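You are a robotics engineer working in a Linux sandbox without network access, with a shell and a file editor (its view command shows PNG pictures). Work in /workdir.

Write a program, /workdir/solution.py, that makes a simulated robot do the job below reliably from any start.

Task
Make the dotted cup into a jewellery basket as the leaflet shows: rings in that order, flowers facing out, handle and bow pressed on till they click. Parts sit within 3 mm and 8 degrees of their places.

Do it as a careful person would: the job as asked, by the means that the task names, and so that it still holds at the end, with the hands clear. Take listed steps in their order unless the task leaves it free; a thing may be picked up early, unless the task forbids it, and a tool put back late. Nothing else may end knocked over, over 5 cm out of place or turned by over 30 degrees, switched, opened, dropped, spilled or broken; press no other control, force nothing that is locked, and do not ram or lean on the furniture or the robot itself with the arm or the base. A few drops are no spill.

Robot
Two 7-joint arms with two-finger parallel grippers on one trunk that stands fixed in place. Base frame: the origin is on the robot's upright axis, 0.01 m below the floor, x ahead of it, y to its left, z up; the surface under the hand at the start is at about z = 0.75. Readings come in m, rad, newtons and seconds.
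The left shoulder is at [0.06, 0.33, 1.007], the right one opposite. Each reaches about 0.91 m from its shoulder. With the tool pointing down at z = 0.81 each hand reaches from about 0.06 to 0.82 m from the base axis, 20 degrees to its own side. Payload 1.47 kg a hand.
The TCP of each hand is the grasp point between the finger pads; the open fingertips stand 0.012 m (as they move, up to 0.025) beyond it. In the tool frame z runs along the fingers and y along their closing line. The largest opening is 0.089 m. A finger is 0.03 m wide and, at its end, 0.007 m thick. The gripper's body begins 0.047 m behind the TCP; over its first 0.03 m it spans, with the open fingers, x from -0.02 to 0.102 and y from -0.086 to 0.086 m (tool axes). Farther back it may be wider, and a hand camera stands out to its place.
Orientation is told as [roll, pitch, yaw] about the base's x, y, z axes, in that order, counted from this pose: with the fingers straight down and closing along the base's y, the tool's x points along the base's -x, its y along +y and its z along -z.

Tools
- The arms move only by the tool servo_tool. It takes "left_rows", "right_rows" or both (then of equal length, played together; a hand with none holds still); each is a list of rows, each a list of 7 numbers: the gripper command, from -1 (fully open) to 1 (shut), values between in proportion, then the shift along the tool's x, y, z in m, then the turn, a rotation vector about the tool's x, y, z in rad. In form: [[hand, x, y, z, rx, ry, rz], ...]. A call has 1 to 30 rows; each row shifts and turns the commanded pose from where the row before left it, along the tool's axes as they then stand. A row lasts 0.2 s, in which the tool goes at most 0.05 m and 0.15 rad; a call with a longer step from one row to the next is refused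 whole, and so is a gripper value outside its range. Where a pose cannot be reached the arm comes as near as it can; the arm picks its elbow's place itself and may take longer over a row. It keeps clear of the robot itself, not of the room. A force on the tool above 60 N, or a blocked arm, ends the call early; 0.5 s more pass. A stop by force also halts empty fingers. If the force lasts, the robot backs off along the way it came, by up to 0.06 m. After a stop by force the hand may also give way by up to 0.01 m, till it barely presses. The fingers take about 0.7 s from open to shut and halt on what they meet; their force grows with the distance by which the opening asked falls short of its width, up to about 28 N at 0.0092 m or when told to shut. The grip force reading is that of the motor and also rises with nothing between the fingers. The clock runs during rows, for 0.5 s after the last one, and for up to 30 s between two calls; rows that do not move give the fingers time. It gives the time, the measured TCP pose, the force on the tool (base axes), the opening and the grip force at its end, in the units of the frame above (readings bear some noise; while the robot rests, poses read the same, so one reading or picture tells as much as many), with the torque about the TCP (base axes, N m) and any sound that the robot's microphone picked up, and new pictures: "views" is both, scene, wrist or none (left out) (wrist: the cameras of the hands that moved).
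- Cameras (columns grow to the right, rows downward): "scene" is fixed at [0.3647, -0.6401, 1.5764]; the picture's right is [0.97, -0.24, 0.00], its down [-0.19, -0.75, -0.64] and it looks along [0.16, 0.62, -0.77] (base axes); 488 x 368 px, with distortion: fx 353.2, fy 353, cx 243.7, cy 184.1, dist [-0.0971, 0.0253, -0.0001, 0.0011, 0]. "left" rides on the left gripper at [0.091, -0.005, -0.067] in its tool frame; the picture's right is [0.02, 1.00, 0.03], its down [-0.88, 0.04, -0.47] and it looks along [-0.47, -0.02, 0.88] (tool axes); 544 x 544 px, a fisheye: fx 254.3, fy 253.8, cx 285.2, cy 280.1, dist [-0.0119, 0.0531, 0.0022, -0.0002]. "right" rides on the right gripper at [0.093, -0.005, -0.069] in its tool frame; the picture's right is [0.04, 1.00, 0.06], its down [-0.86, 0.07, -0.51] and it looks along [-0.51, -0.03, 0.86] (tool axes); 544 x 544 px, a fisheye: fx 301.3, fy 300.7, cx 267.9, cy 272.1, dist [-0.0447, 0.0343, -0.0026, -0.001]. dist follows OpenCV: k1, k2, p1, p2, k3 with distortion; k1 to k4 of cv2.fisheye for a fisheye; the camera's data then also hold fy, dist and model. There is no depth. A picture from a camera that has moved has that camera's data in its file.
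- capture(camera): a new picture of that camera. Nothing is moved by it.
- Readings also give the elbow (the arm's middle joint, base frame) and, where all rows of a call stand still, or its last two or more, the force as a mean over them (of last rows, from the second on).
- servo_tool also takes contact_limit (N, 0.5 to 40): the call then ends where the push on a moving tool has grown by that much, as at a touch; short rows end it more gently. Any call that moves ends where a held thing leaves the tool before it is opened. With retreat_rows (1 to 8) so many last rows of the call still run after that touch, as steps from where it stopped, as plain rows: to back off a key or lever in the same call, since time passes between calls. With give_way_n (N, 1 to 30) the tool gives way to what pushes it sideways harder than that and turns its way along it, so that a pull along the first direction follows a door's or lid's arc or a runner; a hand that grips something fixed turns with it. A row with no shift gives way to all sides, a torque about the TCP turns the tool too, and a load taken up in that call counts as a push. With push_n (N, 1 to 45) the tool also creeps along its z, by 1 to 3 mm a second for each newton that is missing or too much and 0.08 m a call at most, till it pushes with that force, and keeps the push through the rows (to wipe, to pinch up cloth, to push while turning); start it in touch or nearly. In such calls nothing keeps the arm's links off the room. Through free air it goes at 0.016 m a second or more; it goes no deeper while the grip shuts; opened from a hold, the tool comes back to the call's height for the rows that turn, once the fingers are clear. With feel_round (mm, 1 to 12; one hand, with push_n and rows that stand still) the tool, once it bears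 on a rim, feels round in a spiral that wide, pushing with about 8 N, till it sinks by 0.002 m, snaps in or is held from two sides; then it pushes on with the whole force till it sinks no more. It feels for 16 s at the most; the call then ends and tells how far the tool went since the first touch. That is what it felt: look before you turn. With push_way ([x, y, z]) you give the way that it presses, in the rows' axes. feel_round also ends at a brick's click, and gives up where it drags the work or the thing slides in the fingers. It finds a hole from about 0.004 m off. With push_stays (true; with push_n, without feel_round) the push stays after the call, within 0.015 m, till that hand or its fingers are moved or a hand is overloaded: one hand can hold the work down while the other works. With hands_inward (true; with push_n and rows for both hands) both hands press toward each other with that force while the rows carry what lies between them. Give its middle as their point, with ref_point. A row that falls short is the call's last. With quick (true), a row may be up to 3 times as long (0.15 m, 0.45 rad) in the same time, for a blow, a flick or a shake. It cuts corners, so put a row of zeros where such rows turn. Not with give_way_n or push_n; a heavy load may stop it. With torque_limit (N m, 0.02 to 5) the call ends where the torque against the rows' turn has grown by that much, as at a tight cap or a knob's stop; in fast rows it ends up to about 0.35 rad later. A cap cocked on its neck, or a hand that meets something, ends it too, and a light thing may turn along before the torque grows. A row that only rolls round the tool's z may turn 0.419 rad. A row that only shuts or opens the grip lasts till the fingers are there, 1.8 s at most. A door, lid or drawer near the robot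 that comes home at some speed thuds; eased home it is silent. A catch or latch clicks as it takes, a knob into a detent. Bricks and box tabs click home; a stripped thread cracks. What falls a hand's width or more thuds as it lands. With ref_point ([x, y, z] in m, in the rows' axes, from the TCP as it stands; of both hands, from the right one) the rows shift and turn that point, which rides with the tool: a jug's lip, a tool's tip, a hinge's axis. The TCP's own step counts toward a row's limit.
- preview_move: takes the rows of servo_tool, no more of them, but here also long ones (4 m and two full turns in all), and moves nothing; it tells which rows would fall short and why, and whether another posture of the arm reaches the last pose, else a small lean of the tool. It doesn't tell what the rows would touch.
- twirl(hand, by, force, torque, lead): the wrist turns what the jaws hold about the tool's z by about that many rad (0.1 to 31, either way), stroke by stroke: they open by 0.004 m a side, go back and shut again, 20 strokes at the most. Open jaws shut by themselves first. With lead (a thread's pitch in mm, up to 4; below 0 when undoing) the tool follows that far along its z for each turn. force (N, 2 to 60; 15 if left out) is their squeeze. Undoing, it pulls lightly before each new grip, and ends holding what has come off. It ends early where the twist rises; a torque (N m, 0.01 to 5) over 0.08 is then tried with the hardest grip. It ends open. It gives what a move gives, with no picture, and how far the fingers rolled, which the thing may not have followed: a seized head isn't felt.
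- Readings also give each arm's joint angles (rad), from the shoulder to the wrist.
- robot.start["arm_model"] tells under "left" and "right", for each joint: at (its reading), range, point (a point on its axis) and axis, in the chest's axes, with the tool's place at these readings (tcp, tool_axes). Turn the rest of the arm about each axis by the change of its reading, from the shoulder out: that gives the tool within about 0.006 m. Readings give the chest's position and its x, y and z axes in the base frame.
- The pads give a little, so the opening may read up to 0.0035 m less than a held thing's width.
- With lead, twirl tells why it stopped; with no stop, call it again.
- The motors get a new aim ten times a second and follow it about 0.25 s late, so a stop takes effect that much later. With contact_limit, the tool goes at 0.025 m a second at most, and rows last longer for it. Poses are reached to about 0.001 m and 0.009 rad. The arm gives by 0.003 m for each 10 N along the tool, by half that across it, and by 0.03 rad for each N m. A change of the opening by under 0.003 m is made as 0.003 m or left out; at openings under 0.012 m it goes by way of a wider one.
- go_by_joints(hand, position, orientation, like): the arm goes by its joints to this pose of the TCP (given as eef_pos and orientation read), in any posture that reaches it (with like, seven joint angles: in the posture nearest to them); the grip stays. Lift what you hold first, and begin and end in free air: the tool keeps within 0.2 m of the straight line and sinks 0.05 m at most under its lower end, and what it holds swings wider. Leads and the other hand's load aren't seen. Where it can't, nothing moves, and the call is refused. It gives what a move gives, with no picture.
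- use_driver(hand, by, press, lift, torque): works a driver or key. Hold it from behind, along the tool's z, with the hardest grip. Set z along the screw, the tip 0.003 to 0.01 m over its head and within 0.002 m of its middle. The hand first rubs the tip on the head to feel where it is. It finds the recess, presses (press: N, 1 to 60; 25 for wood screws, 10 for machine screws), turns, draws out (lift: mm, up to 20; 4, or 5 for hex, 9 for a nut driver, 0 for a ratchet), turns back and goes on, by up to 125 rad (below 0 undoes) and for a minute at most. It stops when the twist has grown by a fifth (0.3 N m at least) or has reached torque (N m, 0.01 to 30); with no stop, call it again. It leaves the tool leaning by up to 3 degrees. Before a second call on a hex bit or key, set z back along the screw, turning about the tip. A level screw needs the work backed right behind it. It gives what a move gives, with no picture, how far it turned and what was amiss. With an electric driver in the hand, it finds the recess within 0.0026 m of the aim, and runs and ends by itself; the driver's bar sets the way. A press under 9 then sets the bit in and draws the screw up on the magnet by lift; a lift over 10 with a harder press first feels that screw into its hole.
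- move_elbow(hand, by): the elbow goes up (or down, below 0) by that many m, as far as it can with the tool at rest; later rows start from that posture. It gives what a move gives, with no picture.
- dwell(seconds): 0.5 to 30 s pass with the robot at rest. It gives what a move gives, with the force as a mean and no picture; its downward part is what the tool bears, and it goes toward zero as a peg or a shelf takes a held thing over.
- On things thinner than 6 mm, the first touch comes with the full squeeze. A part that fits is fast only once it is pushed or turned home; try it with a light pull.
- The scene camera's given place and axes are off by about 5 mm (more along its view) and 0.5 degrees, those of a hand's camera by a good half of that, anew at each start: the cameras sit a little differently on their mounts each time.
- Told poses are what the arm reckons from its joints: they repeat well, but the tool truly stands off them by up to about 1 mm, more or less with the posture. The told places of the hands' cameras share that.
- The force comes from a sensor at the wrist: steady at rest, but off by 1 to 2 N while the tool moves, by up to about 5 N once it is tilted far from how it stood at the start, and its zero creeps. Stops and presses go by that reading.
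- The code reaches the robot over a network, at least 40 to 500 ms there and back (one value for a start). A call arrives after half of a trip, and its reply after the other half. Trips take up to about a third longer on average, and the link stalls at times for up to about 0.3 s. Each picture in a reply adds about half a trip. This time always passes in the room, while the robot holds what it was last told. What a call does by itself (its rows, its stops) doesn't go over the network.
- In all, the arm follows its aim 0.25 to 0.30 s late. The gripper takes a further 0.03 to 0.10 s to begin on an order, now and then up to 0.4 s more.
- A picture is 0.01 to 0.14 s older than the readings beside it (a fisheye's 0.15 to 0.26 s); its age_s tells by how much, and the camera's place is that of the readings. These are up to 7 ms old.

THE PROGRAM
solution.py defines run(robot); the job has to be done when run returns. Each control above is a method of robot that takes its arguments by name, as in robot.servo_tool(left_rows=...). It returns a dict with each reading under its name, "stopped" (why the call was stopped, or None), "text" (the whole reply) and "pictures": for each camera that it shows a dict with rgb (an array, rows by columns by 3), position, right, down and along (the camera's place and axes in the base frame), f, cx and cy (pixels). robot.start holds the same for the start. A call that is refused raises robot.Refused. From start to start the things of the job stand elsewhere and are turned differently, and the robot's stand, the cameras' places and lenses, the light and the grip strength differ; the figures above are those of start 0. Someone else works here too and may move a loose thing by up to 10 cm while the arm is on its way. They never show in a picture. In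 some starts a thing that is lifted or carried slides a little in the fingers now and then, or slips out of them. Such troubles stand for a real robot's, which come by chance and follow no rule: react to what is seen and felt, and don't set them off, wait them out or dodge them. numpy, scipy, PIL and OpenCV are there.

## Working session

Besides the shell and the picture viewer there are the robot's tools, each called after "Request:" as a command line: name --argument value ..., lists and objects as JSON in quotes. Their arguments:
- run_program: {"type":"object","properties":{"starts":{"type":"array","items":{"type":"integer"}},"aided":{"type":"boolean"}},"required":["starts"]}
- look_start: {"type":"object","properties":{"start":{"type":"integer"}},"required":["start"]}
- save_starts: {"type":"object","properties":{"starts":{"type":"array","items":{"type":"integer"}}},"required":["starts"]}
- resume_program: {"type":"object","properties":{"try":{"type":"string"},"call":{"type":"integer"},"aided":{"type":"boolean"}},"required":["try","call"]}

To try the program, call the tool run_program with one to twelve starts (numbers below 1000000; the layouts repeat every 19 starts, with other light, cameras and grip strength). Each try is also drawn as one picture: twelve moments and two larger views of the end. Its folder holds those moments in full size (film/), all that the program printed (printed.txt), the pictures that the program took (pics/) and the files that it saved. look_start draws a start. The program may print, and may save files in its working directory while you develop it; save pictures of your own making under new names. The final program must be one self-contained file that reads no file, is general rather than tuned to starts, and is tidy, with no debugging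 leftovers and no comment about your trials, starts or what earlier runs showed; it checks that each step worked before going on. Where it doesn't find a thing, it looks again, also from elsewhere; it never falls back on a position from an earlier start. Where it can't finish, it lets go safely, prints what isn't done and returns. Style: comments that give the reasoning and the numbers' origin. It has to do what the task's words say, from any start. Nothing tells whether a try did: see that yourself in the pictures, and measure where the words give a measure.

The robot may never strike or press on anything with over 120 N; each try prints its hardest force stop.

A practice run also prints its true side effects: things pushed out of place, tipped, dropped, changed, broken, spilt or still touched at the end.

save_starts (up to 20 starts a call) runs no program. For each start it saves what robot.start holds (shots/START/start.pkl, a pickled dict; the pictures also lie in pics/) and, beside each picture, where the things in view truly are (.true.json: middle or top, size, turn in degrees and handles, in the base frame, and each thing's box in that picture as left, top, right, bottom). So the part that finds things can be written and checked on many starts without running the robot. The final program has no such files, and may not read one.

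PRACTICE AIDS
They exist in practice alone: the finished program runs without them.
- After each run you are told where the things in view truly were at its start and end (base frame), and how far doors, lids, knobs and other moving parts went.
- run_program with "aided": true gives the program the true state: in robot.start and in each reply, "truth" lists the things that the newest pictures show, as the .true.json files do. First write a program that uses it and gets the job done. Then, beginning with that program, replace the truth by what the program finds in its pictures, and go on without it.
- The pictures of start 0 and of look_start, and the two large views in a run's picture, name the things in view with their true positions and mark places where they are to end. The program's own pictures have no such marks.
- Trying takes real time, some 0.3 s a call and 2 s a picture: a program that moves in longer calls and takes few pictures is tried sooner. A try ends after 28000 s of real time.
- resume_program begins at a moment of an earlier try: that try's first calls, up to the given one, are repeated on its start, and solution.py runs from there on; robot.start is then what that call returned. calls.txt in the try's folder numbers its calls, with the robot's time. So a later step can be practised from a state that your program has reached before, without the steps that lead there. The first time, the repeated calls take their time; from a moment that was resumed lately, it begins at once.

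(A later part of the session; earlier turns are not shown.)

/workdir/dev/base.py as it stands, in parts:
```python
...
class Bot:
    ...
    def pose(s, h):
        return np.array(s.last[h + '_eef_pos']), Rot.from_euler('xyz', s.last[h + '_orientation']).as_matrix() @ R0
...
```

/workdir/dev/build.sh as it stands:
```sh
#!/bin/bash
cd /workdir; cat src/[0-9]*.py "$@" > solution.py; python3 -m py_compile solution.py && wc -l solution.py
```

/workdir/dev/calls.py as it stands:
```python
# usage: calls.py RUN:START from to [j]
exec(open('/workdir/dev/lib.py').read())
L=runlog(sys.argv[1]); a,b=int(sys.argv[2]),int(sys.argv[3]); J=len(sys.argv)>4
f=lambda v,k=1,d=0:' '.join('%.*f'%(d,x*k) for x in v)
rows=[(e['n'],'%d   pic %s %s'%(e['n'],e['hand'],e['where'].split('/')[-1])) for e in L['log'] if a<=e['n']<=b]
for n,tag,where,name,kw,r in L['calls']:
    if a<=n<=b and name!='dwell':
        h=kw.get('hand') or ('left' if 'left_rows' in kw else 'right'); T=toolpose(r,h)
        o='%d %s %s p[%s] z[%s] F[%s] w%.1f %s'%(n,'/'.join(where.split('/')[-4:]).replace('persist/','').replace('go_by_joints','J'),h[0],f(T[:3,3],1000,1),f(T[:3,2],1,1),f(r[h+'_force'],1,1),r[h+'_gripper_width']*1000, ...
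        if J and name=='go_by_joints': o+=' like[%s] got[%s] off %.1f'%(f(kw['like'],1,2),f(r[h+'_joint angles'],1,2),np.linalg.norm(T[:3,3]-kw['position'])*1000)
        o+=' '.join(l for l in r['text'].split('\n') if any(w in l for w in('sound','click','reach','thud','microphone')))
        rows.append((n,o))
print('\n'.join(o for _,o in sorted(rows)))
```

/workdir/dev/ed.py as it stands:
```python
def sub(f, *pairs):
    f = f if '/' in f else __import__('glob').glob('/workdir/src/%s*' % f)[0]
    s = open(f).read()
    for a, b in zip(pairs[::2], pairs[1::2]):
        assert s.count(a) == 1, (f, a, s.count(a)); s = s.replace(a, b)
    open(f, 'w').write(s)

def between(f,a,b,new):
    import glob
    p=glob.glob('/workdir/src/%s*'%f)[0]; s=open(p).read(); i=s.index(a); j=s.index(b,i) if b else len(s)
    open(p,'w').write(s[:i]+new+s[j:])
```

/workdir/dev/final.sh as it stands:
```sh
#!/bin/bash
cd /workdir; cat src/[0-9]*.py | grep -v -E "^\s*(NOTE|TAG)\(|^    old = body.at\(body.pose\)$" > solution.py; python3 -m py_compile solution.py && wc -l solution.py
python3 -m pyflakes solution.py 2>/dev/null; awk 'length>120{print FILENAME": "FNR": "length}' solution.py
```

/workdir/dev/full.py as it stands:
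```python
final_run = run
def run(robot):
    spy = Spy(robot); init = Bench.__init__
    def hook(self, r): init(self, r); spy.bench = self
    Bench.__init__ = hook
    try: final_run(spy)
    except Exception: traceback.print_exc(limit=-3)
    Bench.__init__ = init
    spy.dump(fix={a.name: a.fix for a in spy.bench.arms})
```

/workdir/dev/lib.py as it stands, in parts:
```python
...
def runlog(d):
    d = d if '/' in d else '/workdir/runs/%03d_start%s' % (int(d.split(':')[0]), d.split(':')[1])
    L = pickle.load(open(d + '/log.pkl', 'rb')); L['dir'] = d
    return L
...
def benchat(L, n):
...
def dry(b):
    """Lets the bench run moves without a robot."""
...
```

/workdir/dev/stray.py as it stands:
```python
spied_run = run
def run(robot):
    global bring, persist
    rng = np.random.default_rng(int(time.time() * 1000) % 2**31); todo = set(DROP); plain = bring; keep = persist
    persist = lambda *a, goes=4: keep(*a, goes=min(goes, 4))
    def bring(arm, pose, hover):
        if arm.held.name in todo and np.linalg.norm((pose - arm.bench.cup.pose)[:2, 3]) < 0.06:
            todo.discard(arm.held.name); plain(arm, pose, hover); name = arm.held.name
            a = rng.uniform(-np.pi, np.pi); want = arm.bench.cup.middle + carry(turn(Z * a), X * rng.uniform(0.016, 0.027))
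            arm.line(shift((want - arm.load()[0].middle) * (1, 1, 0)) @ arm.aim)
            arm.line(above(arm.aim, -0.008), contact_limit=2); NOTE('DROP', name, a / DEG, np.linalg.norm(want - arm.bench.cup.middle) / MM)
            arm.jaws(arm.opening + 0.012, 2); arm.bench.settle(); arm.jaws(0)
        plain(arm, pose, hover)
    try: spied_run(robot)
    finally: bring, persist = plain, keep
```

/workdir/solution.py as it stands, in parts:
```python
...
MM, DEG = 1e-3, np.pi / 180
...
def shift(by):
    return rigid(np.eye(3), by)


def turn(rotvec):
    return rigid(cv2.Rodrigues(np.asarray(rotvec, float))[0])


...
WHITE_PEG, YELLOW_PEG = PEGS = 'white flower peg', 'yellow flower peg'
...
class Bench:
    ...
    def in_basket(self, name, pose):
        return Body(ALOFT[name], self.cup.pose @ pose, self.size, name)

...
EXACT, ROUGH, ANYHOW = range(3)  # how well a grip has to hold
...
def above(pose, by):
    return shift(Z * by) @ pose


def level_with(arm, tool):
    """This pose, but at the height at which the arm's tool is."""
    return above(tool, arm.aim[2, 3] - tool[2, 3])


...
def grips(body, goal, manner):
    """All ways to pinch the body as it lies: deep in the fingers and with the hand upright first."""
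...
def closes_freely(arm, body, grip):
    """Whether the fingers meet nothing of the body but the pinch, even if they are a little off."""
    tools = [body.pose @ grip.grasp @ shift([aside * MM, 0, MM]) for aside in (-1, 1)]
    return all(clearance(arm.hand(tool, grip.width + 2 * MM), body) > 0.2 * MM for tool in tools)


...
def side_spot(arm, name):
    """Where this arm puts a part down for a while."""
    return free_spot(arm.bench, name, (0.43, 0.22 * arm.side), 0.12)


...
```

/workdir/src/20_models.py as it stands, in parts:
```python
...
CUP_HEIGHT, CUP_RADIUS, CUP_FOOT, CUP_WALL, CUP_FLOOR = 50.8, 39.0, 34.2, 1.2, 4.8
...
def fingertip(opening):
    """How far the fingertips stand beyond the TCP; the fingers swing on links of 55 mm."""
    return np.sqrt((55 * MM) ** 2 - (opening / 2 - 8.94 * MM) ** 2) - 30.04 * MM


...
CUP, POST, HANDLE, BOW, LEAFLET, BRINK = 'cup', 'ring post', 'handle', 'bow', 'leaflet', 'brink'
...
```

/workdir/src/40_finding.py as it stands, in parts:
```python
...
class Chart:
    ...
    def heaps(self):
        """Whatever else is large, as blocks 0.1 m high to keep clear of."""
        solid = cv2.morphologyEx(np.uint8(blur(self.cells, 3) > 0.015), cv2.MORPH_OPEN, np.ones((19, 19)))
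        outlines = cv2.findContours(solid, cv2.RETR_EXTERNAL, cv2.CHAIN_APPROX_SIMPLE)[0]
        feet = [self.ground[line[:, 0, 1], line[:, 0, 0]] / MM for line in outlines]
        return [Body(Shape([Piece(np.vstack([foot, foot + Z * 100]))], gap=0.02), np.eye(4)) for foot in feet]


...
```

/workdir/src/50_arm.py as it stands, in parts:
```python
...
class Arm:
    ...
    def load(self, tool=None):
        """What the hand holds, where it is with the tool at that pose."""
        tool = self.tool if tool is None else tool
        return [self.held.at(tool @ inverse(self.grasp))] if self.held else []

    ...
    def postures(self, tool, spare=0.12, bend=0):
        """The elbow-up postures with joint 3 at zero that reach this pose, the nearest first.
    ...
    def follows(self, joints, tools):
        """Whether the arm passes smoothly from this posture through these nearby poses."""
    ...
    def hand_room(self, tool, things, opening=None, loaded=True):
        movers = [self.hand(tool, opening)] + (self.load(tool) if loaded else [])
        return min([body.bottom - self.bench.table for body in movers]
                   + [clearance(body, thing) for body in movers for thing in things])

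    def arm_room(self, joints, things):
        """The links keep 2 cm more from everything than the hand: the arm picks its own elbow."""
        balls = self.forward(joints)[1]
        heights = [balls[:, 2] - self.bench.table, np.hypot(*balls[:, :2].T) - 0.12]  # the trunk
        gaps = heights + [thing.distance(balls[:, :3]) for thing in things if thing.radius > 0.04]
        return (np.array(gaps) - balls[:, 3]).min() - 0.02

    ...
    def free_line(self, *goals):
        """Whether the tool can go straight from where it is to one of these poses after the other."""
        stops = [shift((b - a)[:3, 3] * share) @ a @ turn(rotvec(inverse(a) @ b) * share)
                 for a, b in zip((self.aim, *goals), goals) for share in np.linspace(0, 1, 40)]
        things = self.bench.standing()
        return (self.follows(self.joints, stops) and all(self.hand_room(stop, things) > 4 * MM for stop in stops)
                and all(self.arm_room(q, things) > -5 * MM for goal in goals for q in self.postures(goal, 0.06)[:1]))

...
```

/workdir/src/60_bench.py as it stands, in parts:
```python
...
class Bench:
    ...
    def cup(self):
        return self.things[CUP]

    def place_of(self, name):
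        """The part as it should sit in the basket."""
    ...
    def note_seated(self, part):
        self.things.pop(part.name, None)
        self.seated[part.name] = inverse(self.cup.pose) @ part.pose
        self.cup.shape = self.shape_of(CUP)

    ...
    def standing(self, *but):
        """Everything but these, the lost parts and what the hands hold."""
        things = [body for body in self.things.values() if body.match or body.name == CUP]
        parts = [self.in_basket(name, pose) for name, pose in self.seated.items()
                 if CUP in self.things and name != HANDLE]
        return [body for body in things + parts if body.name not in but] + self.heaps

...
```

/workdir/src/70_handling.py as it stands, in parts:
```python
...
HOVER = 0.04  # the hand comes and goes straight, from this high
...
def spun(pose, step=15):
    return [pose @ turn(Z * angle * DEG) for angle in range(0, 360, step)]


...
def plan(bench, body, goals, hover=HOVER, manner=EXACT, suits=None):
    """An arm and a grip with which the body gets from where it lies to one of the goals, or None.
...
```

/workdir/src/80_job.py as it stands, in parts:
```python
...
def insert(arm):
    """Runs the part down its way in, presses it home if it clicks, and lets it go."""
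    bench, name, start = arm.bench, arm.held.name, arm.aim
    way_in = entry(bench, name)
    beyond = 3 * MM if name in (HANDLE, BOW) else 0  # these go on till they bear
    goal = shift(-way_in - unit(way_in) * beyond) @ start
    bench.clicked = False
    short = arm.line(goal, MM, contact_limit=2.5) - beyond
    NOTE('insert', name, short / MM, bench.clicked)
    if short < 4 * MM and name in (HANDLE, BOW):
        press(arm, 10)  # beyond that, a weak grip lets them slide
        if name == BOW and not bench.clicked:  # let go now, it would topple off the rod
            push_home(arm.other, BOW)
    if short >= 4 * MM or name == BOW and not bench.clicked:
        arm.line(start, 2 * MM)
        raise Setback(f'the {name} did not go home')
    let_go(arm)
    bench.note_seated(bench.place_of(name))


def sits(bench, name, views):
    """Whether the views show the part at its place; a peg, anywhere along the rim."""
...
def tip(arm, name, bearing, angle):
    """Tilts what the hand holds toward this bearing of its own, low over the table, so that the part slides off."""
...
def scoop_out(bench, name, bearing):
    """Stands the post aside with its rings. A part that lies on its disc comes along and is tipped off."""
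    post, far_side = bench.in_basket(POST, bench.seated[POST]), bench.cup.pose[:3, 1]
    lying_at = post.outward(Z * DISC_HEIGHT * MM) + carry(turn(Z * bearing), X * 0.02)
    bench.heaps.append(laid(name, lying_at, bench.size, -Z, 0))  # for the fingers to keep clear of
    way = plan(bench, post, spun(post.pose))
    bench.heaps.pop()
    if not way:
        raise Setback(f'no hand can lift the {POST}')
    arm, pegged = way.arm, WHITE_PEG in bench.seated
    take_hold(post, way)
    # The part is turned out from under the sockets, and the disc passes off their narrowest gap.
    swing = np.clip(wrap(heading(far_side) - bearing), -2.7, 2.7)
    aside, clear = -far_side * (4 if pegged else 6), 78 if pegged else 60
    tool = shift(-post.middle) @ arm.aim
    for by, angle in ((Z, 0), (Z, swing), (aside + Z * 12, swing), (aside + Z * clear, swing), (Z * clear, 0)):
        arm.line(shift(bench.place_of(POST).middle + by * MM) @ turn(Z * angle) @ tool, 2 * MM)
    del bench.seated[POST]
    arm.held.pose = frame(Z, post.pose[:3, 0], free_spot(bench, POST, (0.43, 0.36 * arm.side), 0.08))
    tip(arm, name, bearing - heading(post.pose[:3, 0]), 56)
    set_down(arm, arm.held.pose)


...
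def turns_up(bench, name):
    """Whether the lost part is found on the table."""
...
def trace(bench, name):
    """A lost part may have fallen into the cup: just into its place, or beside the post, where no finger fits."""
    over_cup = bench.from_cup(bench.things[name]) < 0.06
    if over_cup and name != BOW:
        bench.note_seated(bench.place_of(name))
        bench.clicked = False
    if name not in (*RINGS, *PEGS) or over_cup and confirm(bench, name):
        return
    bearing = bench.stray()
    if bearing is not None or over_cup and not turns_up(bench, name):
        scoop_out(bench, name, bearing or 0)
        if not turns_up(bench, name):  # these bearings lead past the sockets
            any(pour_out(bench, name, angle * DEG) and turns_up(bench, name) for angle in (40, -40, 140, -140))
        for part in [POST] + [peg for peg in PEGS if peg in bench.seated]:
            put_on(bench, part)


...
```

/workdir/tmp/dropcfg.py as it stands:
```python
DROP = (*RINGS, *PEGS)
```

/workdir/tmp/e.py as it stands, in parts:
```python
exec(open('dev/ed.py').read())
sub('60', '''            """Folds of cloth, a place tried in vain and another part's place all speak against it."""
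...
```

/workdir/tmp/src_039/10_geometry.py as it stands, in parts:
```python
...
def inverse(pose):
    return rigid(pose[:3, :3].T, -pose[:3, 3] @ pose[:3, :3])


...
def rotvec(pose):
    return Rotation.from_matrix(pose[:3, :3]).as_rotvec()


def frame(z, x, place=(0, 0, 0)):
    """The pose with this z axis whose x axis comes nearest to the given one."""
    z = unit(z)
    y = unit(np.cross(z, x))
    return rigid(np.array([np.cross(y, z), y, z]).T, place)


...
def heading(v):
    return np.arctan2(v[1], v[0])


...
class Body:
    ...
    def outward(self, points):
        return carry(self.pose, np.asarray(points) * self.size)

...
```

View /workdir/tmp/a.png

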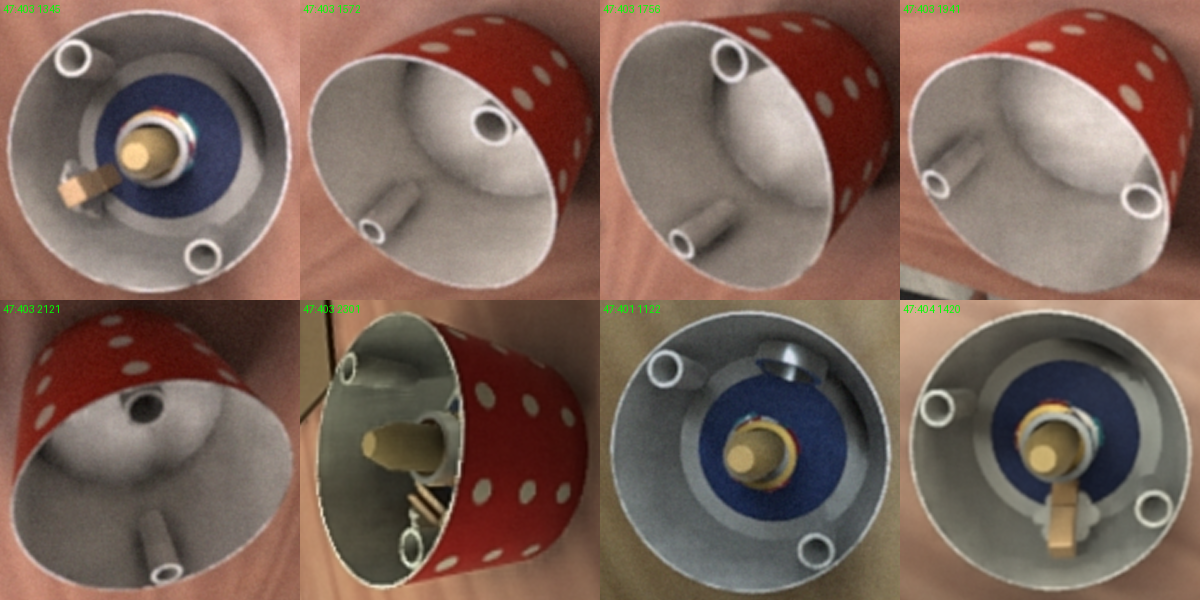

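```bash
cd /workdir && python3 dev/calls.py 47:403 1355 1384 | cut -c1-120; sed -n 1,60p src/60_bench.py; grep -n "def inspect" -A40 src/60_bench.py
```

```text
1355 trace/scoop_out/take_hold/line r p[410.4 -4.1 809.4] z[-0.0 -0.0 -1.0] F[0.2 1.3 -0.9] w24.8 
1356 trace/scoop_out/take_hold/jaws r p[410.4 -4.1 809.6] z[-0.0 -0.0 -1.0] F[0.3 1.3 -0.7] w15.1 
1357 install/trace/scoop_out/line r p[412.8 -4.3 811.5] z[-0.0 -0.0 -1.0] F[0.5 1.5 -0.9] w15.1 
1358 install/trace/scoop_out/line r p[412.8 -4.5 811.2] z[-0.0 0.0 -1.0] F[0.3 1.4 -1.2] w15.1 
1359 install/trace/scoop_out/line r p[413.0 -4.3 811.8] z[0.0 0.0 -1.0] F[0.2 1.4 -1.0] w15.1 
1360 install/trace/scoop_out/line r p[406.1 -4.2 822.2] z[0.0 0.0 -1.0] F[0.2 1.1 -1.4] w15.1 
1361 install/trace/scoop_out/line r p[405.6 -4.7 871.0] z[0.0 0.0 -1.0] F[0.3 1.3 -1.1] w15.1 
1362 install/trace/scoop_out/line r p[408.8 -4.3 871.3] z[-0.0 0.0 -1.0] F[0.4 1.3 -1.0] w15.1 
1363 install/trace/scoop_out/line r p[411.6 -4.6 870.5] z[-0.0 -0.0 -1.0] F[0.3 1.2 -1.2] w15.1 
1364 bring/go/travel/J r p[406.3 8.6 931.7] z[-0.1 0.0 -1.0] F[0.5 1.3 -1.1] w15.1 
1365 bring/go/travel/J r p[411.4 -4.7 1030.8] z[-0.0 -0.0 -1.0] F[0.6 1.2 -1.0] w15.1 
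1366 bring/go/travel/J r p[442.9 -186.7 938.0] z[-0.0 0.0 -1.0] F[0.7 1.3 -0.8] w15.1 
1367 bring/go/travel/J r p[370.0 -340.1 846.8] z[-0.0 0.0 -1.0] F[0.3 1.4 -0.5] w15.1 
1369   pic right set_down
1370 trace/scoop_out/set_down/line r p[368.3 -340.0 846.1] z[-0.0 0.0 -1.0] F[0.5 1.2 -0.6] w15.1 
1371 trace/scoop_out/set_down/line r p[368.8 -340.1 810.1] z[-0.0 0.0 -1.0] F[0.0 1.6 -0.8] w15.1 
1372 trace/scoop_out/set_down/line r p[368.6 -340.3 804.4] z[-0.0 0.0 -1.0] F[0.1 1.2 -0.5] w15.1 stopped in row 11 (rig
1373 scoop_out/set_down/let_go/jaws r p[368.6 -340.3 804.4] z[-0.0 0.0 -1.0] F[0.1 1.3 -0.7] w24.8 
1374 scoop_out/set_down/let_go/line r p[369.0 -339.9 820.4] z[-0.0 0.0 -1.0] F[0.2 1.3 -0.4] w24.8 
1375 set_down/let_go/rise/line r p[368.0 -340.1 860.8] z[-0.0 0.0 -1.0] F[0.4 1.0 -0.5] w24.8 
1376 search/close_ups/open_up/jaws r p[368.0 -340.0 860.5] z[-0.0 0.0 -1.0] F[0.6 1.1 -0.4] w88.8 
1377 close_ups/look_at/travel/J r p[385.6 -198.0 899.7] z[0.2 0.1 -1.0] F[0.3 1.3 -0.6] w88.8 
1378 close_ups/look_at/travel/J r p[329.4 -52.3 948.4] z[0.2 0.3 -0.9] F[0.5 1.1 -0.8] w88.8 
1380   pic right close_ups
1381 close_ups/look_at/travel/J r p[297.9 -18.2 944.9] z[0.3 0.1 -0.9] F[0.4 1.1 -0.5] w88.8 
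1383   pic right close_ups
1384 close_ups/look_at/travel/J r p[352.7 -82.6 940.8] z[0.1 0.4 -0.9] F[0.4 1.3 -0.6] w88.8 


# ---------------------------------------------------------------- what stands where

def seat(name, rings_below=0):
    """A part's place in the cup's frame, at size 1, as the leaflet shows it."""
    if name in PEGS:
        # Halfway between the sockets. The flower's weight leans a peg 8 degrees outward.
        side = turn(Z * np.pi * (name == WHITE_PEG))
        return side @ shift(np.array([0, 36, 35.2]) * MM) @ turn(-X * 8 * DEG)
    levels = {POST: CUP_FLOOR, HANDLE: CUP_HEIGHT - SOCKET_DEPTH,
              BOW: CUP_HEIGHT - SOCKET_DEPTH + HANDLE_HEIGHT - CLIP_DEPTH}
    return shift(Z * levels.get(name, CUP_FLOOR + DISC_HEIGHT + RING_HEIGHT * rings_below) * MM)


class Bench:
    """The robot, and what it knows of the things before it. A thing with match 0 is lost."""

    def __init__(self, robot):
        self.robot, self.readings, self.settled, self.clicked = robot, robot.start, True, False
        self.table, self.size = 0.75, 1.0  # till the cup has been measured
        self.things, self.heaps = {}, []   # what stands on the table
        self.seated = {}                   # what is in the basket, with its pose in the cup's frame
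        self.misses, self.surveys = [], 0  # what a close look did not bear out
        self.fumbles = collections.defaultdict(list)  # the grasps that failed on each thing
        self.arms = self.left, self.right = Arm(self, 'left'), Arm(self, 'right')

    def call(self, control, **arguments):
        try:
            reply = getattr(self.robot, control)(**arguments)
        except self.robot.Refused as refusal:
            raise Setback(f'{control} was refused: {refusal}') from None
        self.clicked |= any(sound in str(reply.get('heard')) for sound in ('snap', 'click'))
        if control != 'capture':
            self.readings, self.settled = reply, control == 'dwell'
            for arm in self.arms:
                arm.check_hold()
        return reply

    def settle(self):
        if not self.settled:
            self.call('dwell', seconds=0.5)

    @property
    def cup(self):
        return self.things[CUP]

    def place_of(self, name):
        """The part as it should sit in the basket."""
        rings = [ring for ring in self.seated if ring in RINGS] + [name]
        pose = seat(name, rings.index(name))
        pose[:3, 3] *= self.size
        if name in RINGS:
            pose[:2, 3] = self.seated[POST][:2, 3]
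        return self.in_basket(name, pose)

    def in_basket(self, name, pose):
        return Body(ALOFT[name], self.cup.pose @ pose, self.size, name)

    def note_seated(self, part):
183:    def inspect(self, name):
184-        """Finds the thing and tells for sure how it lies, by close-ups from three sides."""
185-        searches = iter((True, False, False))
186-        while True:
187-            body = self.things.get(name)
188-            if body and body.match:
189-                side = (0, 40, -40)[len(self.misses) % 3]  # what is doubtful from here may be plain from there
190-                views = self.nearer_arm(body).close_ups(body, (0, 10), (side - 50, 42), (side + 50, 42))
191-                found = self.make_out(body, views)
192-                NOTE('inspect', name, found.match, found.middle)
193-                if found.match > (0.45 if name == CUP else 0.6 if name in RINGS else 0.5):
194-                    self.things[name] = found
195-                    return views
196-                self.misses.append(found)
197-                body.match = 0
198-            near = next(searches, None)
199-            if near is None:
200-                raise Setback(f'the {name} is nowhere to be seen')
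201-            self.search(name, near)
202-
203-    def make_out(self, body, views):
204-        for board in self.around(body, 0.02):
205-            if board.name in BOARDS:
206-                play, board.pose[2, 3] = leeway((2 * MM, 2 * MM, 0), (0, 0, DEG)), self.table
207-                fit(views, {board: play}, self.around(board, 0), 0.5 * MM)
208-        if body.name == CUP:
209-            turns = [body.at(body.pose @ turn(Z * angle * DEG)) for angle in range(-84, 91, 6)]
210-            return seek(views, turns, 0.012, [0], leeway(2 * MM, (0, 0, 4 * DEG)), self.around(body))
211-        part = find_part(views, body.name, self.under(body), self.size, self.standing(body.name))
212-        part.pose = shift(Z * max(self.table - part.bottom, 0)) @ part.pose
213-        return part
214-
215-    def gauge(self):
216-        """Close-ups of the cup from all round settle the cameras' mounts, the size and the table's height."""
217-        cups = []
218-        for arm in self.arms:
219-            cup = self.cup.at(self.cup.pose)
220-            views = arm.close_ups(cup, (0, 50), (90, 45), (180, 40), (-90, 45), (0, 0))
221-            play = leeway(3 * MM, (0, 0, 4 * DEG), 0.01)
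222-            weigh(views, cup, play, reaches=(8, 6, 4, 3, 2))
223-            if min(weigh([view], cup.at(cup.pose), leeway(2 * MM, 0)) for view in views) < 0.45:
```

```bash
cd /workdir && dev/final.sh && cmp solution.py tmp/final_046.py && echo "clean build restored" && cat > dev/e17.py <<'EOF'
exec(open('/workdir/dev/lib.py').read())
L=runlog('47:403'); b=dry(benchat(L,1363)); arm=b.right; name=WHITE_PEG
print(arm.joints, arm.held and arm.held.name, list(b.seated))
spot=side_spot(arm,name); print(spot)
for bearing in np.arange(0,360,45)*DEG:
    ok=[]
    for yaw in range(-150,181,30):
        height=8*MM
        poses = [shift(spot) @ turn(Z * yaw * arm.side * DEG) @ turn(Y * tilt * DEG) @ turn(-Z * bearing) for tilt in np.linspace(0, 56, 9)]
        tools = [above(pose @ arm.grasp, height - arm.hand_room(pose @ arm.grasp, [])) for pose in poses]
        stops = ([above(tool, height) for tool in (arm.aim, level_with(arm, tools[0]))] + tools + [above(tool, 0.03) for tool in tools[::-2]])
        if arm.free_line(*stops): ok.append(yaw)
    print(round(bearing/DEG), ok)
EOF
python3 dev/e17.py; grep -n "def free_line" -A22 src/50_arm.py
```

```text
2247 solution.py
clean build restored
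[ 1.637  0.26  -0.93   2.133  0.279  0.88   0.611] ring post ['gold ring', 'blue stone ring', 'red stone ring', 'silver ring']
[ 0.37   -0.22    0.7484]
0 []
45 []
90 []
135 []
180 []
225 []
270 []
315 []
188:    def free_line(self, *goals):
189-        """Whether the tool can go straight from where it is to one of these poses after the other."""
190-        stops = [shift((b - a)[:3, 3] * share) @ a @ turn(rotvec(inverse(a) @ b) * share)
191-                 for a, b in zip((self.aim, *goals), goals) for share in np.linspace(0, 1, 40)]
192-        things = self.bench.standing()
193-        return (self.follows(self.joints, stops) and all(self.hand_room(stop, things) > 4 * MM for stop in stops)
194-                and all(self.arm_room(q, things) > -5 * MM for goal in goals for q in self.postures(goal, 0.06)[:1]))
195-
196-    def route(self, goal):
197-        """Postures to pass on the way to this one: as low as will do, so that a slip does no harm."""
198-        def raised(joints, by):
199-            tool = self.forward(joints)[0]
200-            inward = unit((self.shoulder - tool[:3, 3]) * (1, 1, 0))
201-            near = [q for back in (0, 0.5) for q in self.postures(shift((Z + back * inward) * by) @ tool)
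202-                    if np.abs(q - joints).max() < 0.4 + 4 * by]
203-            return near[:1]
204-
205-        @functools.lru_cache(None)
206-        def free(a, b, slope):
207-            """Halves the leg till the room at the middle of each bit covers the whole bit.
208-
209-            2 cm of room are asked, but less near an end of the way that has less itself.
210-            """
```

```bash
cd /workdir && cat > dev/e17.py <<'EOF'
exec(open('/workdir/dev/lib.py').read())
L=runlog('47:403'); b=dry(benchat(L,1363)); arm=b.right; name=WHITE_PEG
things=b.standing()
print('room now', [(t.name, round(arm.hand_room(arm.aim,[t])/MM,1)) for t in things], 'post bottom - rim', (arm.load(arm.aim)[0].bottom-b.cup.outward(Z*CUP_HEIGHT*MM)[2])/MM, b.size)
spot=side_spot(arm,name); bearing=0
for yaw in range(-150,181,30):
    height=8*MM
    poses = [shift(spot) @ turn(Z * yaw * arm.side * DEG) @ turn(Y * tilt * DEG) @ turn(-Z * bearing) for tilt in np.linspace(0, 56, 9)]
    tools = [above(pose @ arm.grasp, height - arm.hand_room(pose @ arm.grasp, [])) for pose in poses]
    goals = ([above(tool, height) for tool in (arm.aim, level_with(arm, tools[0]))] + tools + [above(tool, 0.03) for tool in tools[::-2]])
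    stops = [shift((q - a)[:3, 3] * share) @ a @ turn(rotvec(inverse(a) @ q) * share) for a, q in zip((arm.aim, *goals), goals) for share in np.linspace(0, 1, 40)]
    r=[arm.hand_room(s,things) for s in stops]
    print(yaw, bool(arm.follows(arm.joints,stops)), round(min(r)/MM,1), np.argmin(r), round(min([arm.arm_room(q, things) for goal in goals for q in arm.postures(goal, 0.06)[:1]])/MM))
EOF
python3 dev/e17.py; for s in 401 402 403 404; do python3 - <<EOF
import pickle
L=pickle.load(open('/workdir/runs/047_start$s/log.pkl','rb')); out=[]
for c in L['calls']:
    k='hold' if 'scoop_out/take_hold/jaws' in c[2] else 'tip' if 'scoop_out/tip/line' in c[2] else 'pour' if 'pour_out/tip/line' in c[2] else None
    if k and (not out or out[-1][0]!=k or k=='hold'): out.append((k,c[0]))
print($s,out)
EOF
done
```

```text
room now [('leaflet', 30.0), ('brink', 30.0), ('ring board', 30.0), ('trim board', 30.0), ('handle', 30.0), ('bow', 30.0), ('yellow flower peg', 30.0), ('cup', np.float64(9.7)), ('gold ring', 30.0), ('blue stone ring', 30.0), ('red stone ring', 30.0), ('silver ring', np.float64(29.4)), ('', 30.0)] post bottom - rim 9.73269223221973 1.0830769399010696
-150 False 7.9 260 65
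-120 False 7.9 260 18
-90 False -7.3 469 34
-60 False 7.9 260 39
-30 False 3.2 439 39
0 False -5.0 434 -6
30 False 1.2 433 10
60 False 3.3 439 65
90 False 7.9 260 65
120 False 7.9 260 65
150 False 7.9 260 65
180 False 7.9 260 65
401 [('hold', 318), ('tip', 324), ('hold', 595), ('tip', 601), ('hold', 896), ('tip', 904)]
402 [('hold', 396), ('tip', 402), ('hold', 627), ('tip', 633), ('pour', 823), ('hold', 1054), ('tip', 1060), ('hold', 1285), ('tip', 1293), ('pour', 1484), ('hold', 1757), ('hold', 2059), ('tip', 2067), ('hold', 2480), ('tip', 2489)]
403 [('hold', 328), ('tip', 334), ('hold', 556), ('tip', 562), ('hold', 824), ('tip', 830), ('hold', 1092), ('tip', 1098), ('hold', 1356), ('pour', 1530), ('hold', 2469), ('tip', 2475)]
404 [('hold', 319), ('tip', 327), ('hold', 587), ('tip', 593), ('hold', 838), ('tip', 844), ('hold', 1160), ('tip', 1166)]
```

```bash
cd /workdir && python3 - <<'EOF'
exec(open('dev/ed.py').read())
sub('80', """    bench.heaps.pop()
    if not way:
""", """    bench.heaps.pop()
    way = way or plan(bench, post, spun(post.pose))  # the fingers stop at a touch anyway
    if not way:
""", """    tip(arm, name, bearing - heading(post.pose[:3, 0]), 56)
""", """    bearing -= heading(post.pose[:3, 0])
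    if not tip(arm, name, bearing, 56):  # some postures have no straight way to there
        bring(arm, frame(Z, post.pose[:3, 0], side_spot(arm, name)), HOVER)
        tip(arm, name, bearing, 56)
""", """        bench.note_seated(bench.place_of(name))
        bench.clicked = False
""", """        bench.note_seated(bench.place_of(name))
        bench.lost_over_cup.add(name)
        bench.clicked = False
""", "    if bearing is not None or over_cup and not turns_up(bench, name):", "    if bearing is not None or name in bench.lost_over_cup and not turns_up(bench, name):")
sub('60', """        self.fumbles =""", """        self.lost_over_cup = set()         # what may lie in the cup if it isn't found elsewhere
        self.fumbles =""")
EOF
cat > dev/e17.py <<'EOF'
exec(open('/workdir/dev/lib.py').read())
for r,n in (('47:403',1363),('47:402',1764)):
  L=runlog(r)
  for bearing in (0,1.6,3.1,4.7):
    b=dry(benchat(L,n)); arm=[a for a in b.arms if a.held][0]; name=WHITE_PEG; post=arm.load()[0]
    import io,contextlib
    with contextlib.redirect_stdout(io.StringIO()):
        a=tip(arm,name,bearing,56)
        if not a: bring(arm, frame(Z, post.pose[:3, 0], side_spot(arm, name)), HOVER); c=tip(arm,name,bearing,56)
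    print(r,bearing,a,a or c)
EOF
python3 dev/e17.py; dev/build.sh dev/spy.py dev/full.py tmp/dropcfg.py dev/stray.py
```

```text
47:403 0 False True
47:403 1.6 False True
47:403 3.1 False True
47:403 4.7 False True
47:402 0 False True
47:402 1.6 False True
47:402 3.1 False True
47:402 4.7 False True
2362 solution.py
```

```bash
cd /workdir && echo "DROP = ('silver ring', *PEGS)" > tmp/dropcfg.py && dev/build.sh dev/spy.py dev/full.py tmp/dropcfg.py dev/stray.py
```

```text
2362 solution.py
```

Request:
run_program --starts '[405,406,407,408]' --aided true

```text
start 405: the program ran to its end; ended at 1552 s after 987 calls; force stops 0; side effects: none; picture: runs/048_start405/film.png
truly, at the start (base frame, m): basket body middle [0.713, 0.106, 0.765], turned -53.0 degrees; ring post middle [0.733, 0.307, 0.768], turned -95.0 degrees; wide gold ring middle [0.581, 0.347, 0.756], turned -70.0 degrees; blue stone ring middle [0.646, 0.361, 0.756], turned -50.0 degrees; red stone ring middle [0.66, 0.296, 0.756], turned 169.0 degrees; wide silver ring middle [0.595, 0.282, 0.756], turned -10.0 degrees; white flower peg middle [0.643, -0.296, 0.756], turned 138.0 degrees; yellow flower peg middle [0.707, -0.146, 0.751], turned 102.0 degrees; arched handle middle [0.786, -0.172, 0.791], turned -112.0 degrees; white bow middle [0.704, -0.255, 0.751], turned 82.0 degrees
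truly, at the end (base frame, m): basket body middle [0.441, 0.0, 0.765], turned -90.0 degrees; ring post middle [0.44, -0.001, 0.768], turned 176.0 degrees; blue stone ring middle [0.44, 0.001, 0.758], turned -127.0 degrees; red stone ring middle [0.441, -0.002, 0.763], turned 78.0 degrees; wide silver ring middle [0.442, 0.0, 0.769], turned -106.0 degrees; white flower peg middle [0.423, 0.006, 0.765], turned -103.0 degrees; yellow flower peg middle [0.707, -0.146, 0.751], turned 102.0 degrees; arched handle middle [0.786, -0.172, 0.791], turned -112.0 degrees; white bow middle [0.704, -0.255, 0.751], turned 82.0 degrees; ring board middle [0.656, 0.363, 0.749], turned -78.0 degrees
Setback: the silver ring slipped out of the fingers.
Setback: the white flower peg slipped out of the fingers.
Setback: no hand can lift the ring post.
Setback: no hand can lift the ring post.
Setback: no hand can lift the ring post.
Cannot go on: no hand can lift the ring post.
Not in place: white flower peg, yellow flower peg, handle, bow.

start 406: the program ran to its end; ended at 1683 s after 1034 calls; force stops 0; side effects: none; picture: runs/048_start406/film.png
truly, at the start (base frame, m): basket body middle [0.711, 0.067, 0.759], turned -120.0 degrees; ring post middle [0.754, 0.362, 0.763], turned 77.0 degrees; wide gold ring middle [0.661, 0.311, 0.75], turned -81.0 degrees; blue stone ring middle [0.613, 0.228, 0.75], turned -47.0 degrees; red stone ring middle [0.678, 0.246, 0.75], turned 161.0 degrees; wide silver ring middle [0.596, 0.294, 0.75], turned 8.0 degrees; white flower peg middle [0.581, -0.299, 0.75], turned -47.0 degrees; yellow flower peg middle [0.701, -0.169, 0.745], turned -167.0 degrees; arched handle middle [0.747, -0.189, 0.786], turned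 -85.0 degrees; white bow middle [0.634, -0.139, 0.745], turned 138.0 degrees; ring board middle [0.67, 0.313, 0.743], turned -75.0 degrees; trim board middle [0.723, -0.23, 0.748], turned -85.0 degrees
truly, at the end (base frame, m): basket body middle [0.428, 0.0, 0.759], turned -89.0 degrees; ring post middle [0.428, -0.001, 0.763], turned 3.0 degrees; blue stone ring middle [0.426, -0.001, 0.752], turned -122.0 degrees; red stone ring middle [0.427, 0.0, 0.758], turned 71.0 degrees; wide silver ring middle [0.426, -0.002, 0.764], turned 125.0 degrees; white flower peg middle [0.389, -0.001, 0.784], turned -89.0 degrees; yellow flower peg middle [0.445, 0.013, 0.749], turned 38.0 degrees; arched handle middle [0.747, -0.189, 0.786], turned -85.0 degrees; white bow middle [0.634, -0.139, 0.745], turned 138.0 degrees; ring board middle [0.67, 0.313, 0.743], turned -75.0 degrees
Setback: the silver ring slipped out of the fingers.
Setback: the white flower peg slipped out of the fingers.
Setback: the yellow flower peg slipped out of the fingers.
Setback: no hand can lift the ring post.
Setback: no hand can lift the ring post.
Setback: no hand can lift the ring post.
Cannot go on: no hand can lift the ring post.
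Not in place: yellow flower peg, handle, bow.

start 407: the program ran to its end; ended at 2369 s after 1394 calls; force stops 0; side effects: none; picture: runs/048_start407/film.png
truly, at the start (base frame, m): basket body middle [0.645, 0.005, 0.763], turned -104.0 degrees; ring post middle [0.546, 0.388, 0.767], turned -74.0 degrees; wide gold ring middle [0.529, 0.212, 0.754], turned 85.0 degrees; blue stone ring middle [0.531, 0.278, 0.754], turned 97.0 degrees; red stone ring middle [0.595, 0.211, 0.754], turned -57.0 degrees; wide silver ring middle [0.596, 0.277, 0.754], turned 175.0 degrees; white flower peg middle [0.521, -0.282, 0.745], turned 118.0 degrees; yellow flower peg middle [0.7, -0.169, 0.749], turned -26.0 degrees; arched handle middle [0.673, -0.206, 0.789], turned -67.0 degrees; white bow middle [0.633, -0.358, 0.749], turned -15.0 degrees; ring board middle [0.606, 0.276, 0.748], turned -91.0 degrees; trim board middle [0.664, -0.251, 0.752], turned -67.0 degrees
truly, at the end (base frame, m): basket body middle [0.418, -0.222, 0.771], turned 158.0 degrees; ring post middle [0.428, -0.36, 0.762], turned -70.0 degrees; red stone ring middle [0.426, -0.36, 0.757], turned -36.0 degrees; wide silver ring middle [0.428, -0.36, 0.763], turned 42.0 degrees; yellow flower peg middle [0.7, -0.169, 0.749], turned -26.0 degrees; arched handle middle [0.673, -0.206, 0.789], turned -67.0 degrees; white bow middle [0.633, -0.358, 0.749], turned -15.0 degrees; ring board middle [0.606, 0.276, 0.748], turned -91.0 degrees; trim board middle [0.664, -0.251, 0.752], turned -67.0 degrees
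Setback: the silver ring slipped out of the fingers.
Setback: the white flower peg slipped out of the fingers.
Setback: the cup is nowhere to be seen.
Setback: the cup is nowhere to be seen.
Setback: the cup is nowhere to be seen.
Cannot go on: the cup is nowhere to be seen.
Not in place: white flower peg, yellow flower peg, handle, bow.

start 408: the program ran to its end; ended at 1640 s after 950 calls; force stops 0; side effects: none; picture: runs/048_start408/film.png
truly, at the start (base frame, m): basket body middle [0.693, 0.028, 0.757], turned -65.0 degrees; ring post middle [0.703, 0.206, 0.76], turned 102.0 degrees; wide gold ring middle [0.544, 0.229, 0.748], turned -69.0 degrees; blue stone ring middle [0.609, 0.231, 0.748], turned 112.0 degrees; red stone ring middle [0.542, 0.294, 0.748], turned -54.0 degrees; wide silver ring middle [0.607, 0.296, 0.748], turned -23.0 degrees; white flower peg middle [0.525, -0.212, 0.743], turned -30.0 degrees; yellow flower peg middle [0.657, -0.227, 0.743], turned -71.0 degrees; arched handle middle [0.634, -0.168, 0.783], turned -73.0 degrees; white bow middle [0.656, -0.348, 0.738], turned -49.0 degrees; trim board middle [0.62, -0.211, 0.746], turned -73.0 degrees; ring board middle [0.616, 0.297, 0.742], turned -88.0 degrees
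truly, at the end (base frame, m): basket body middle [0.398, -0.002, 0.757], turned -88.0 degrees; ring post middle [0.398, -0.002, 0.76], turned 150.0 degrees; wide gold ring middle [0.398, -0.004, 0.744], turned -38.0 degrees; blue stone ring middle [0.398, -0.004, 0.75], turned 138.0 degrees; red stone ring middle [0.398, -0.004, 0.755], turned -32.0 degrees; wide silver ring middle [0.397, -0.003, 0.761], turned -160.0 degrees; white flower peg middle [0.411, 0.016, 0.748], turned 55.0 degrees; yellow flower peg middle [0.657, -0.227, 0.743], turned -71.0 degrees; arched handle middle [0.634, -0.168, 0.783], turned -73.0 degrees; white bow middle [0.656, -0.348, 0.738], turned -49.0 degrees; ring board middle [0.616, 0.297, 0.742], turned -88.0 degrees; trim board middle [0.62, -0.211, 0.746], turned -73.0 degrees
truly, parts that move: teal box left front ear turns from 90 (shut) to 0 (open) degrees: -0 at the start, -0 to -0 on the way, -0 at the end; teal box left side turns from 90 (shut) to 0 (open) degrees: -0 at the start, -0 to -0 on the way, -0 at the end; teal box left back ear turns from 90 (shut) to 0 (open) degrees: 0 at the start, 0 to 0 on the way, 0 at the end
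Setback: the silver ring slipped out of the fingers.
Setback: the white flower peg slipped out of the fingers.
Setback: no hand can lift the ring post.
Setback: no hand can lift the ring post.
Setback: no hand can lift the ring post.
Cannot go on: no hand can lift the ring post.
Not in place: white flower peg, yellow flower peg, handle, bow.
```

```bash
cd /workdir && cp tmp/final_046.py solution.py && cat > dev/e18.py <<'EOF'
exec(open('/workdir/dev/lib.py').read())
for r in ('48:405','48:406','48:408','47:404'):
    L=runlog(r); n=[int(l.split(':')[0]) for l in open(L['dir']+'/notes.txt') if 'no hand can lift' in l][0]
    b=benchat(L,n); post=b.in_basket(POST,b.seated[POST]); things=b.standing(POST); arm=b.left
    print(r,n,'size %.3f'%b.size,list(b.seated))
    for g in grips(post,post.pose,EXACT)[:40]:
        if abs(g.grasp[0,3])<1e-4 and abs(g.grasp[2,2])>0.999:
            T=post.pose@g.grasp
            print('  tip z %.1f'%((g.grasp[2,3]-fingertip(g.width))/MM), closes_freely(arm,post,g), [[(t.name,round(float(arm.hand_room(T,[t],g.width+gp,False))/MM,1)) for t in things if arm.hand_room(T,[t],g.width+gp,False)<3*MM] for gp in (0,4*MM)])
EOF
python3 dev/e18.py; sed -n 5,13p src/20_models.py; grep -n "def post_shape" -A8 src/20_models.py; awk '/DROP/{buf=""} {buf=buf"\n"$0} END{print buf}' runs/048_start407/notes.txt | grep -v -E "review|align|take " | cut -c1-110 | head -24
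```

```text
48:405 933 size 0.949 ['gold ring', 'blue stone ring', 'red stone ring', 'ring post', 'silver ring']
  tip z 25.3 True [[('silver ring', -2.1)], [('silver ring', -1.3)]]
  tip z 26.3 True [[('silver ring', -1.1)], [('silver ring', -0.5)]]
48:406 982 size 0.969 ['gold ring', 'blue stone ring', 'red stone ring', 'silver ring', 'ring post', 'white flower peg']
  tip z 26.0 True [[('silver ring', -2.3)], [('silver ring', -1.6)]]
  tip z 27.0 True [[('silver ring', -1.4)], [('silver ring', -0.7)]]
48:408 902 size 0.930 ['gold ring', 'blue stone ring', 'red stone ring', 'ring post', 'silver ring']
  tip z 24.6 True [[('red stone ring', 2.7), ('silver ring', -2.4)], [('red stone ring', 2.7), ('silver ring', -1.8)]]
  tip z 25.6 True [[('silver ring', -1.8)], [('silver ring', -1.1)]]
47:404 1420 size 1.001 ['gold ring', 'blue stone ring', 'red stone ring', 'ring post', 'silver ring']
  tip z 27.0 True [[('silver ring', -2.1)], [('silver ring', -1.3)]]
  tip z 28.0 True [[('silver ring', -1.1)], [('silver ring', -0.8)]]
# the cup. Every part has z up as it sits in the finished basket, and x along the handle.

CUP_HEIGHT, CUP_RADIUS, CUP_FOOT, CUP_WALL, CUP_FLOOR = 50.8, 39.0, 34.2, 1.2, 4.8
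SOCKET_AT, SOCKET_RADIUS, SOCKET_BORE, SOCKET_DEPTH = 32.45, 5.15, 3.7, 21.0
POST_HEIGHT, POST_RADIUS, DISC_HEIGHT, DISC_RADIUS = 48.0, 7.0, 4.0, 26.8
RING_HEIGHT, RING_RADIUS, RING_BORE = 6.0, 11.2, 8.8
PEG_LENGTH, PEG_SLOT = 32.0, 16.2
ROD_RADIUS, HANDLE_HEIGHT, CLIP_DEPTH = 2.35, 88.1, 5.5  # the last two up to the rod's middle
KNOT_HEIGHT, BOARD_HEIGHT, STUD_HEIGHT = 18.3, 5.0, 13.0
46:def post_shape():
47-    disc = lathe((DISC_RADIUS, 0), (DISC_RADIUS, DISC_HEIGHT), count=48)
48-    stem = lathe((POST_RADIUS, DISC_HEIGHT), (POST_RADIUS, 40), (3.5, POST_HEIGHT))
49-    return Shape([Piece(disc, 'blue'), Piece(stem, 'wood')], gap=2 * MM)
50-
51-
52-def ring_shape(top_only=False):
53-    band = Piece(lathe((RING_RADIUS, 0), (RING_RADIUS, RING_HEIGHT), count=32), drawn=not top_only)
54-    brims = [brim(radius, RING_HEIGHT, 'shiny' * top_only, radius == RING_BORE, count=32)

812: DROP white flower peg -133.96 16.75
815: SETBACK the white flower peg slipped out of the fingers
831: sits white flower peg 0.23 [ 0.61 -1.63 -0.28]
840: stray 37.86 1.0
882: load ring post 0.57 [ 3.56 -0.03 -3.85] 0.0
899: locate white flower peg 0.22 [ 0.52 -0.21  0.75]
946: locate cup 0.6 [ 0.43 -0.22  0.76]
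946: locate white flower peg 0.26 [ 0.64 -0.33  0.75]
990: locate white flower peg 0.2 [ 0.62 -0.36  0.75]
1005: load cup 0.36 [-1.83  0.46  0.65] 0.0
1024: load cup 0.36 [-0.09  0.4   0.13] 0.0
1042: inspect cup 0.31 [ 0.42 -0.23  0.77]
1053: locate cup 0.37 [ 0.41 -0.22  0.77]
1101: locate cup 0.3 [ 0.42 -0.22  0.77]
1101: locate white flower peg 0.27 [ 0.43 -0.2   0.75]
1151: locate cup 0.31 [ 0.42 -0.23  0.76]
1151: locate white flower peg 0.23 [ 0.45 -0.23  0.75]
1160: inspect cup 0.22 [ 0.41 -0.22  0.76]
1160: SETBACK the cup is nowhere to be seen
1171: locate cup 0.38 [ 0.42 -0.22  0.77]
1218: locate cup 0.35 [ 0.41 -0.22  0.76]
1218: locate white flower peg 0.39 [ 0.64 -0.33  0.75]
1228: inspect cup 0.21 [ 0.42 -0.23  0.76]
```

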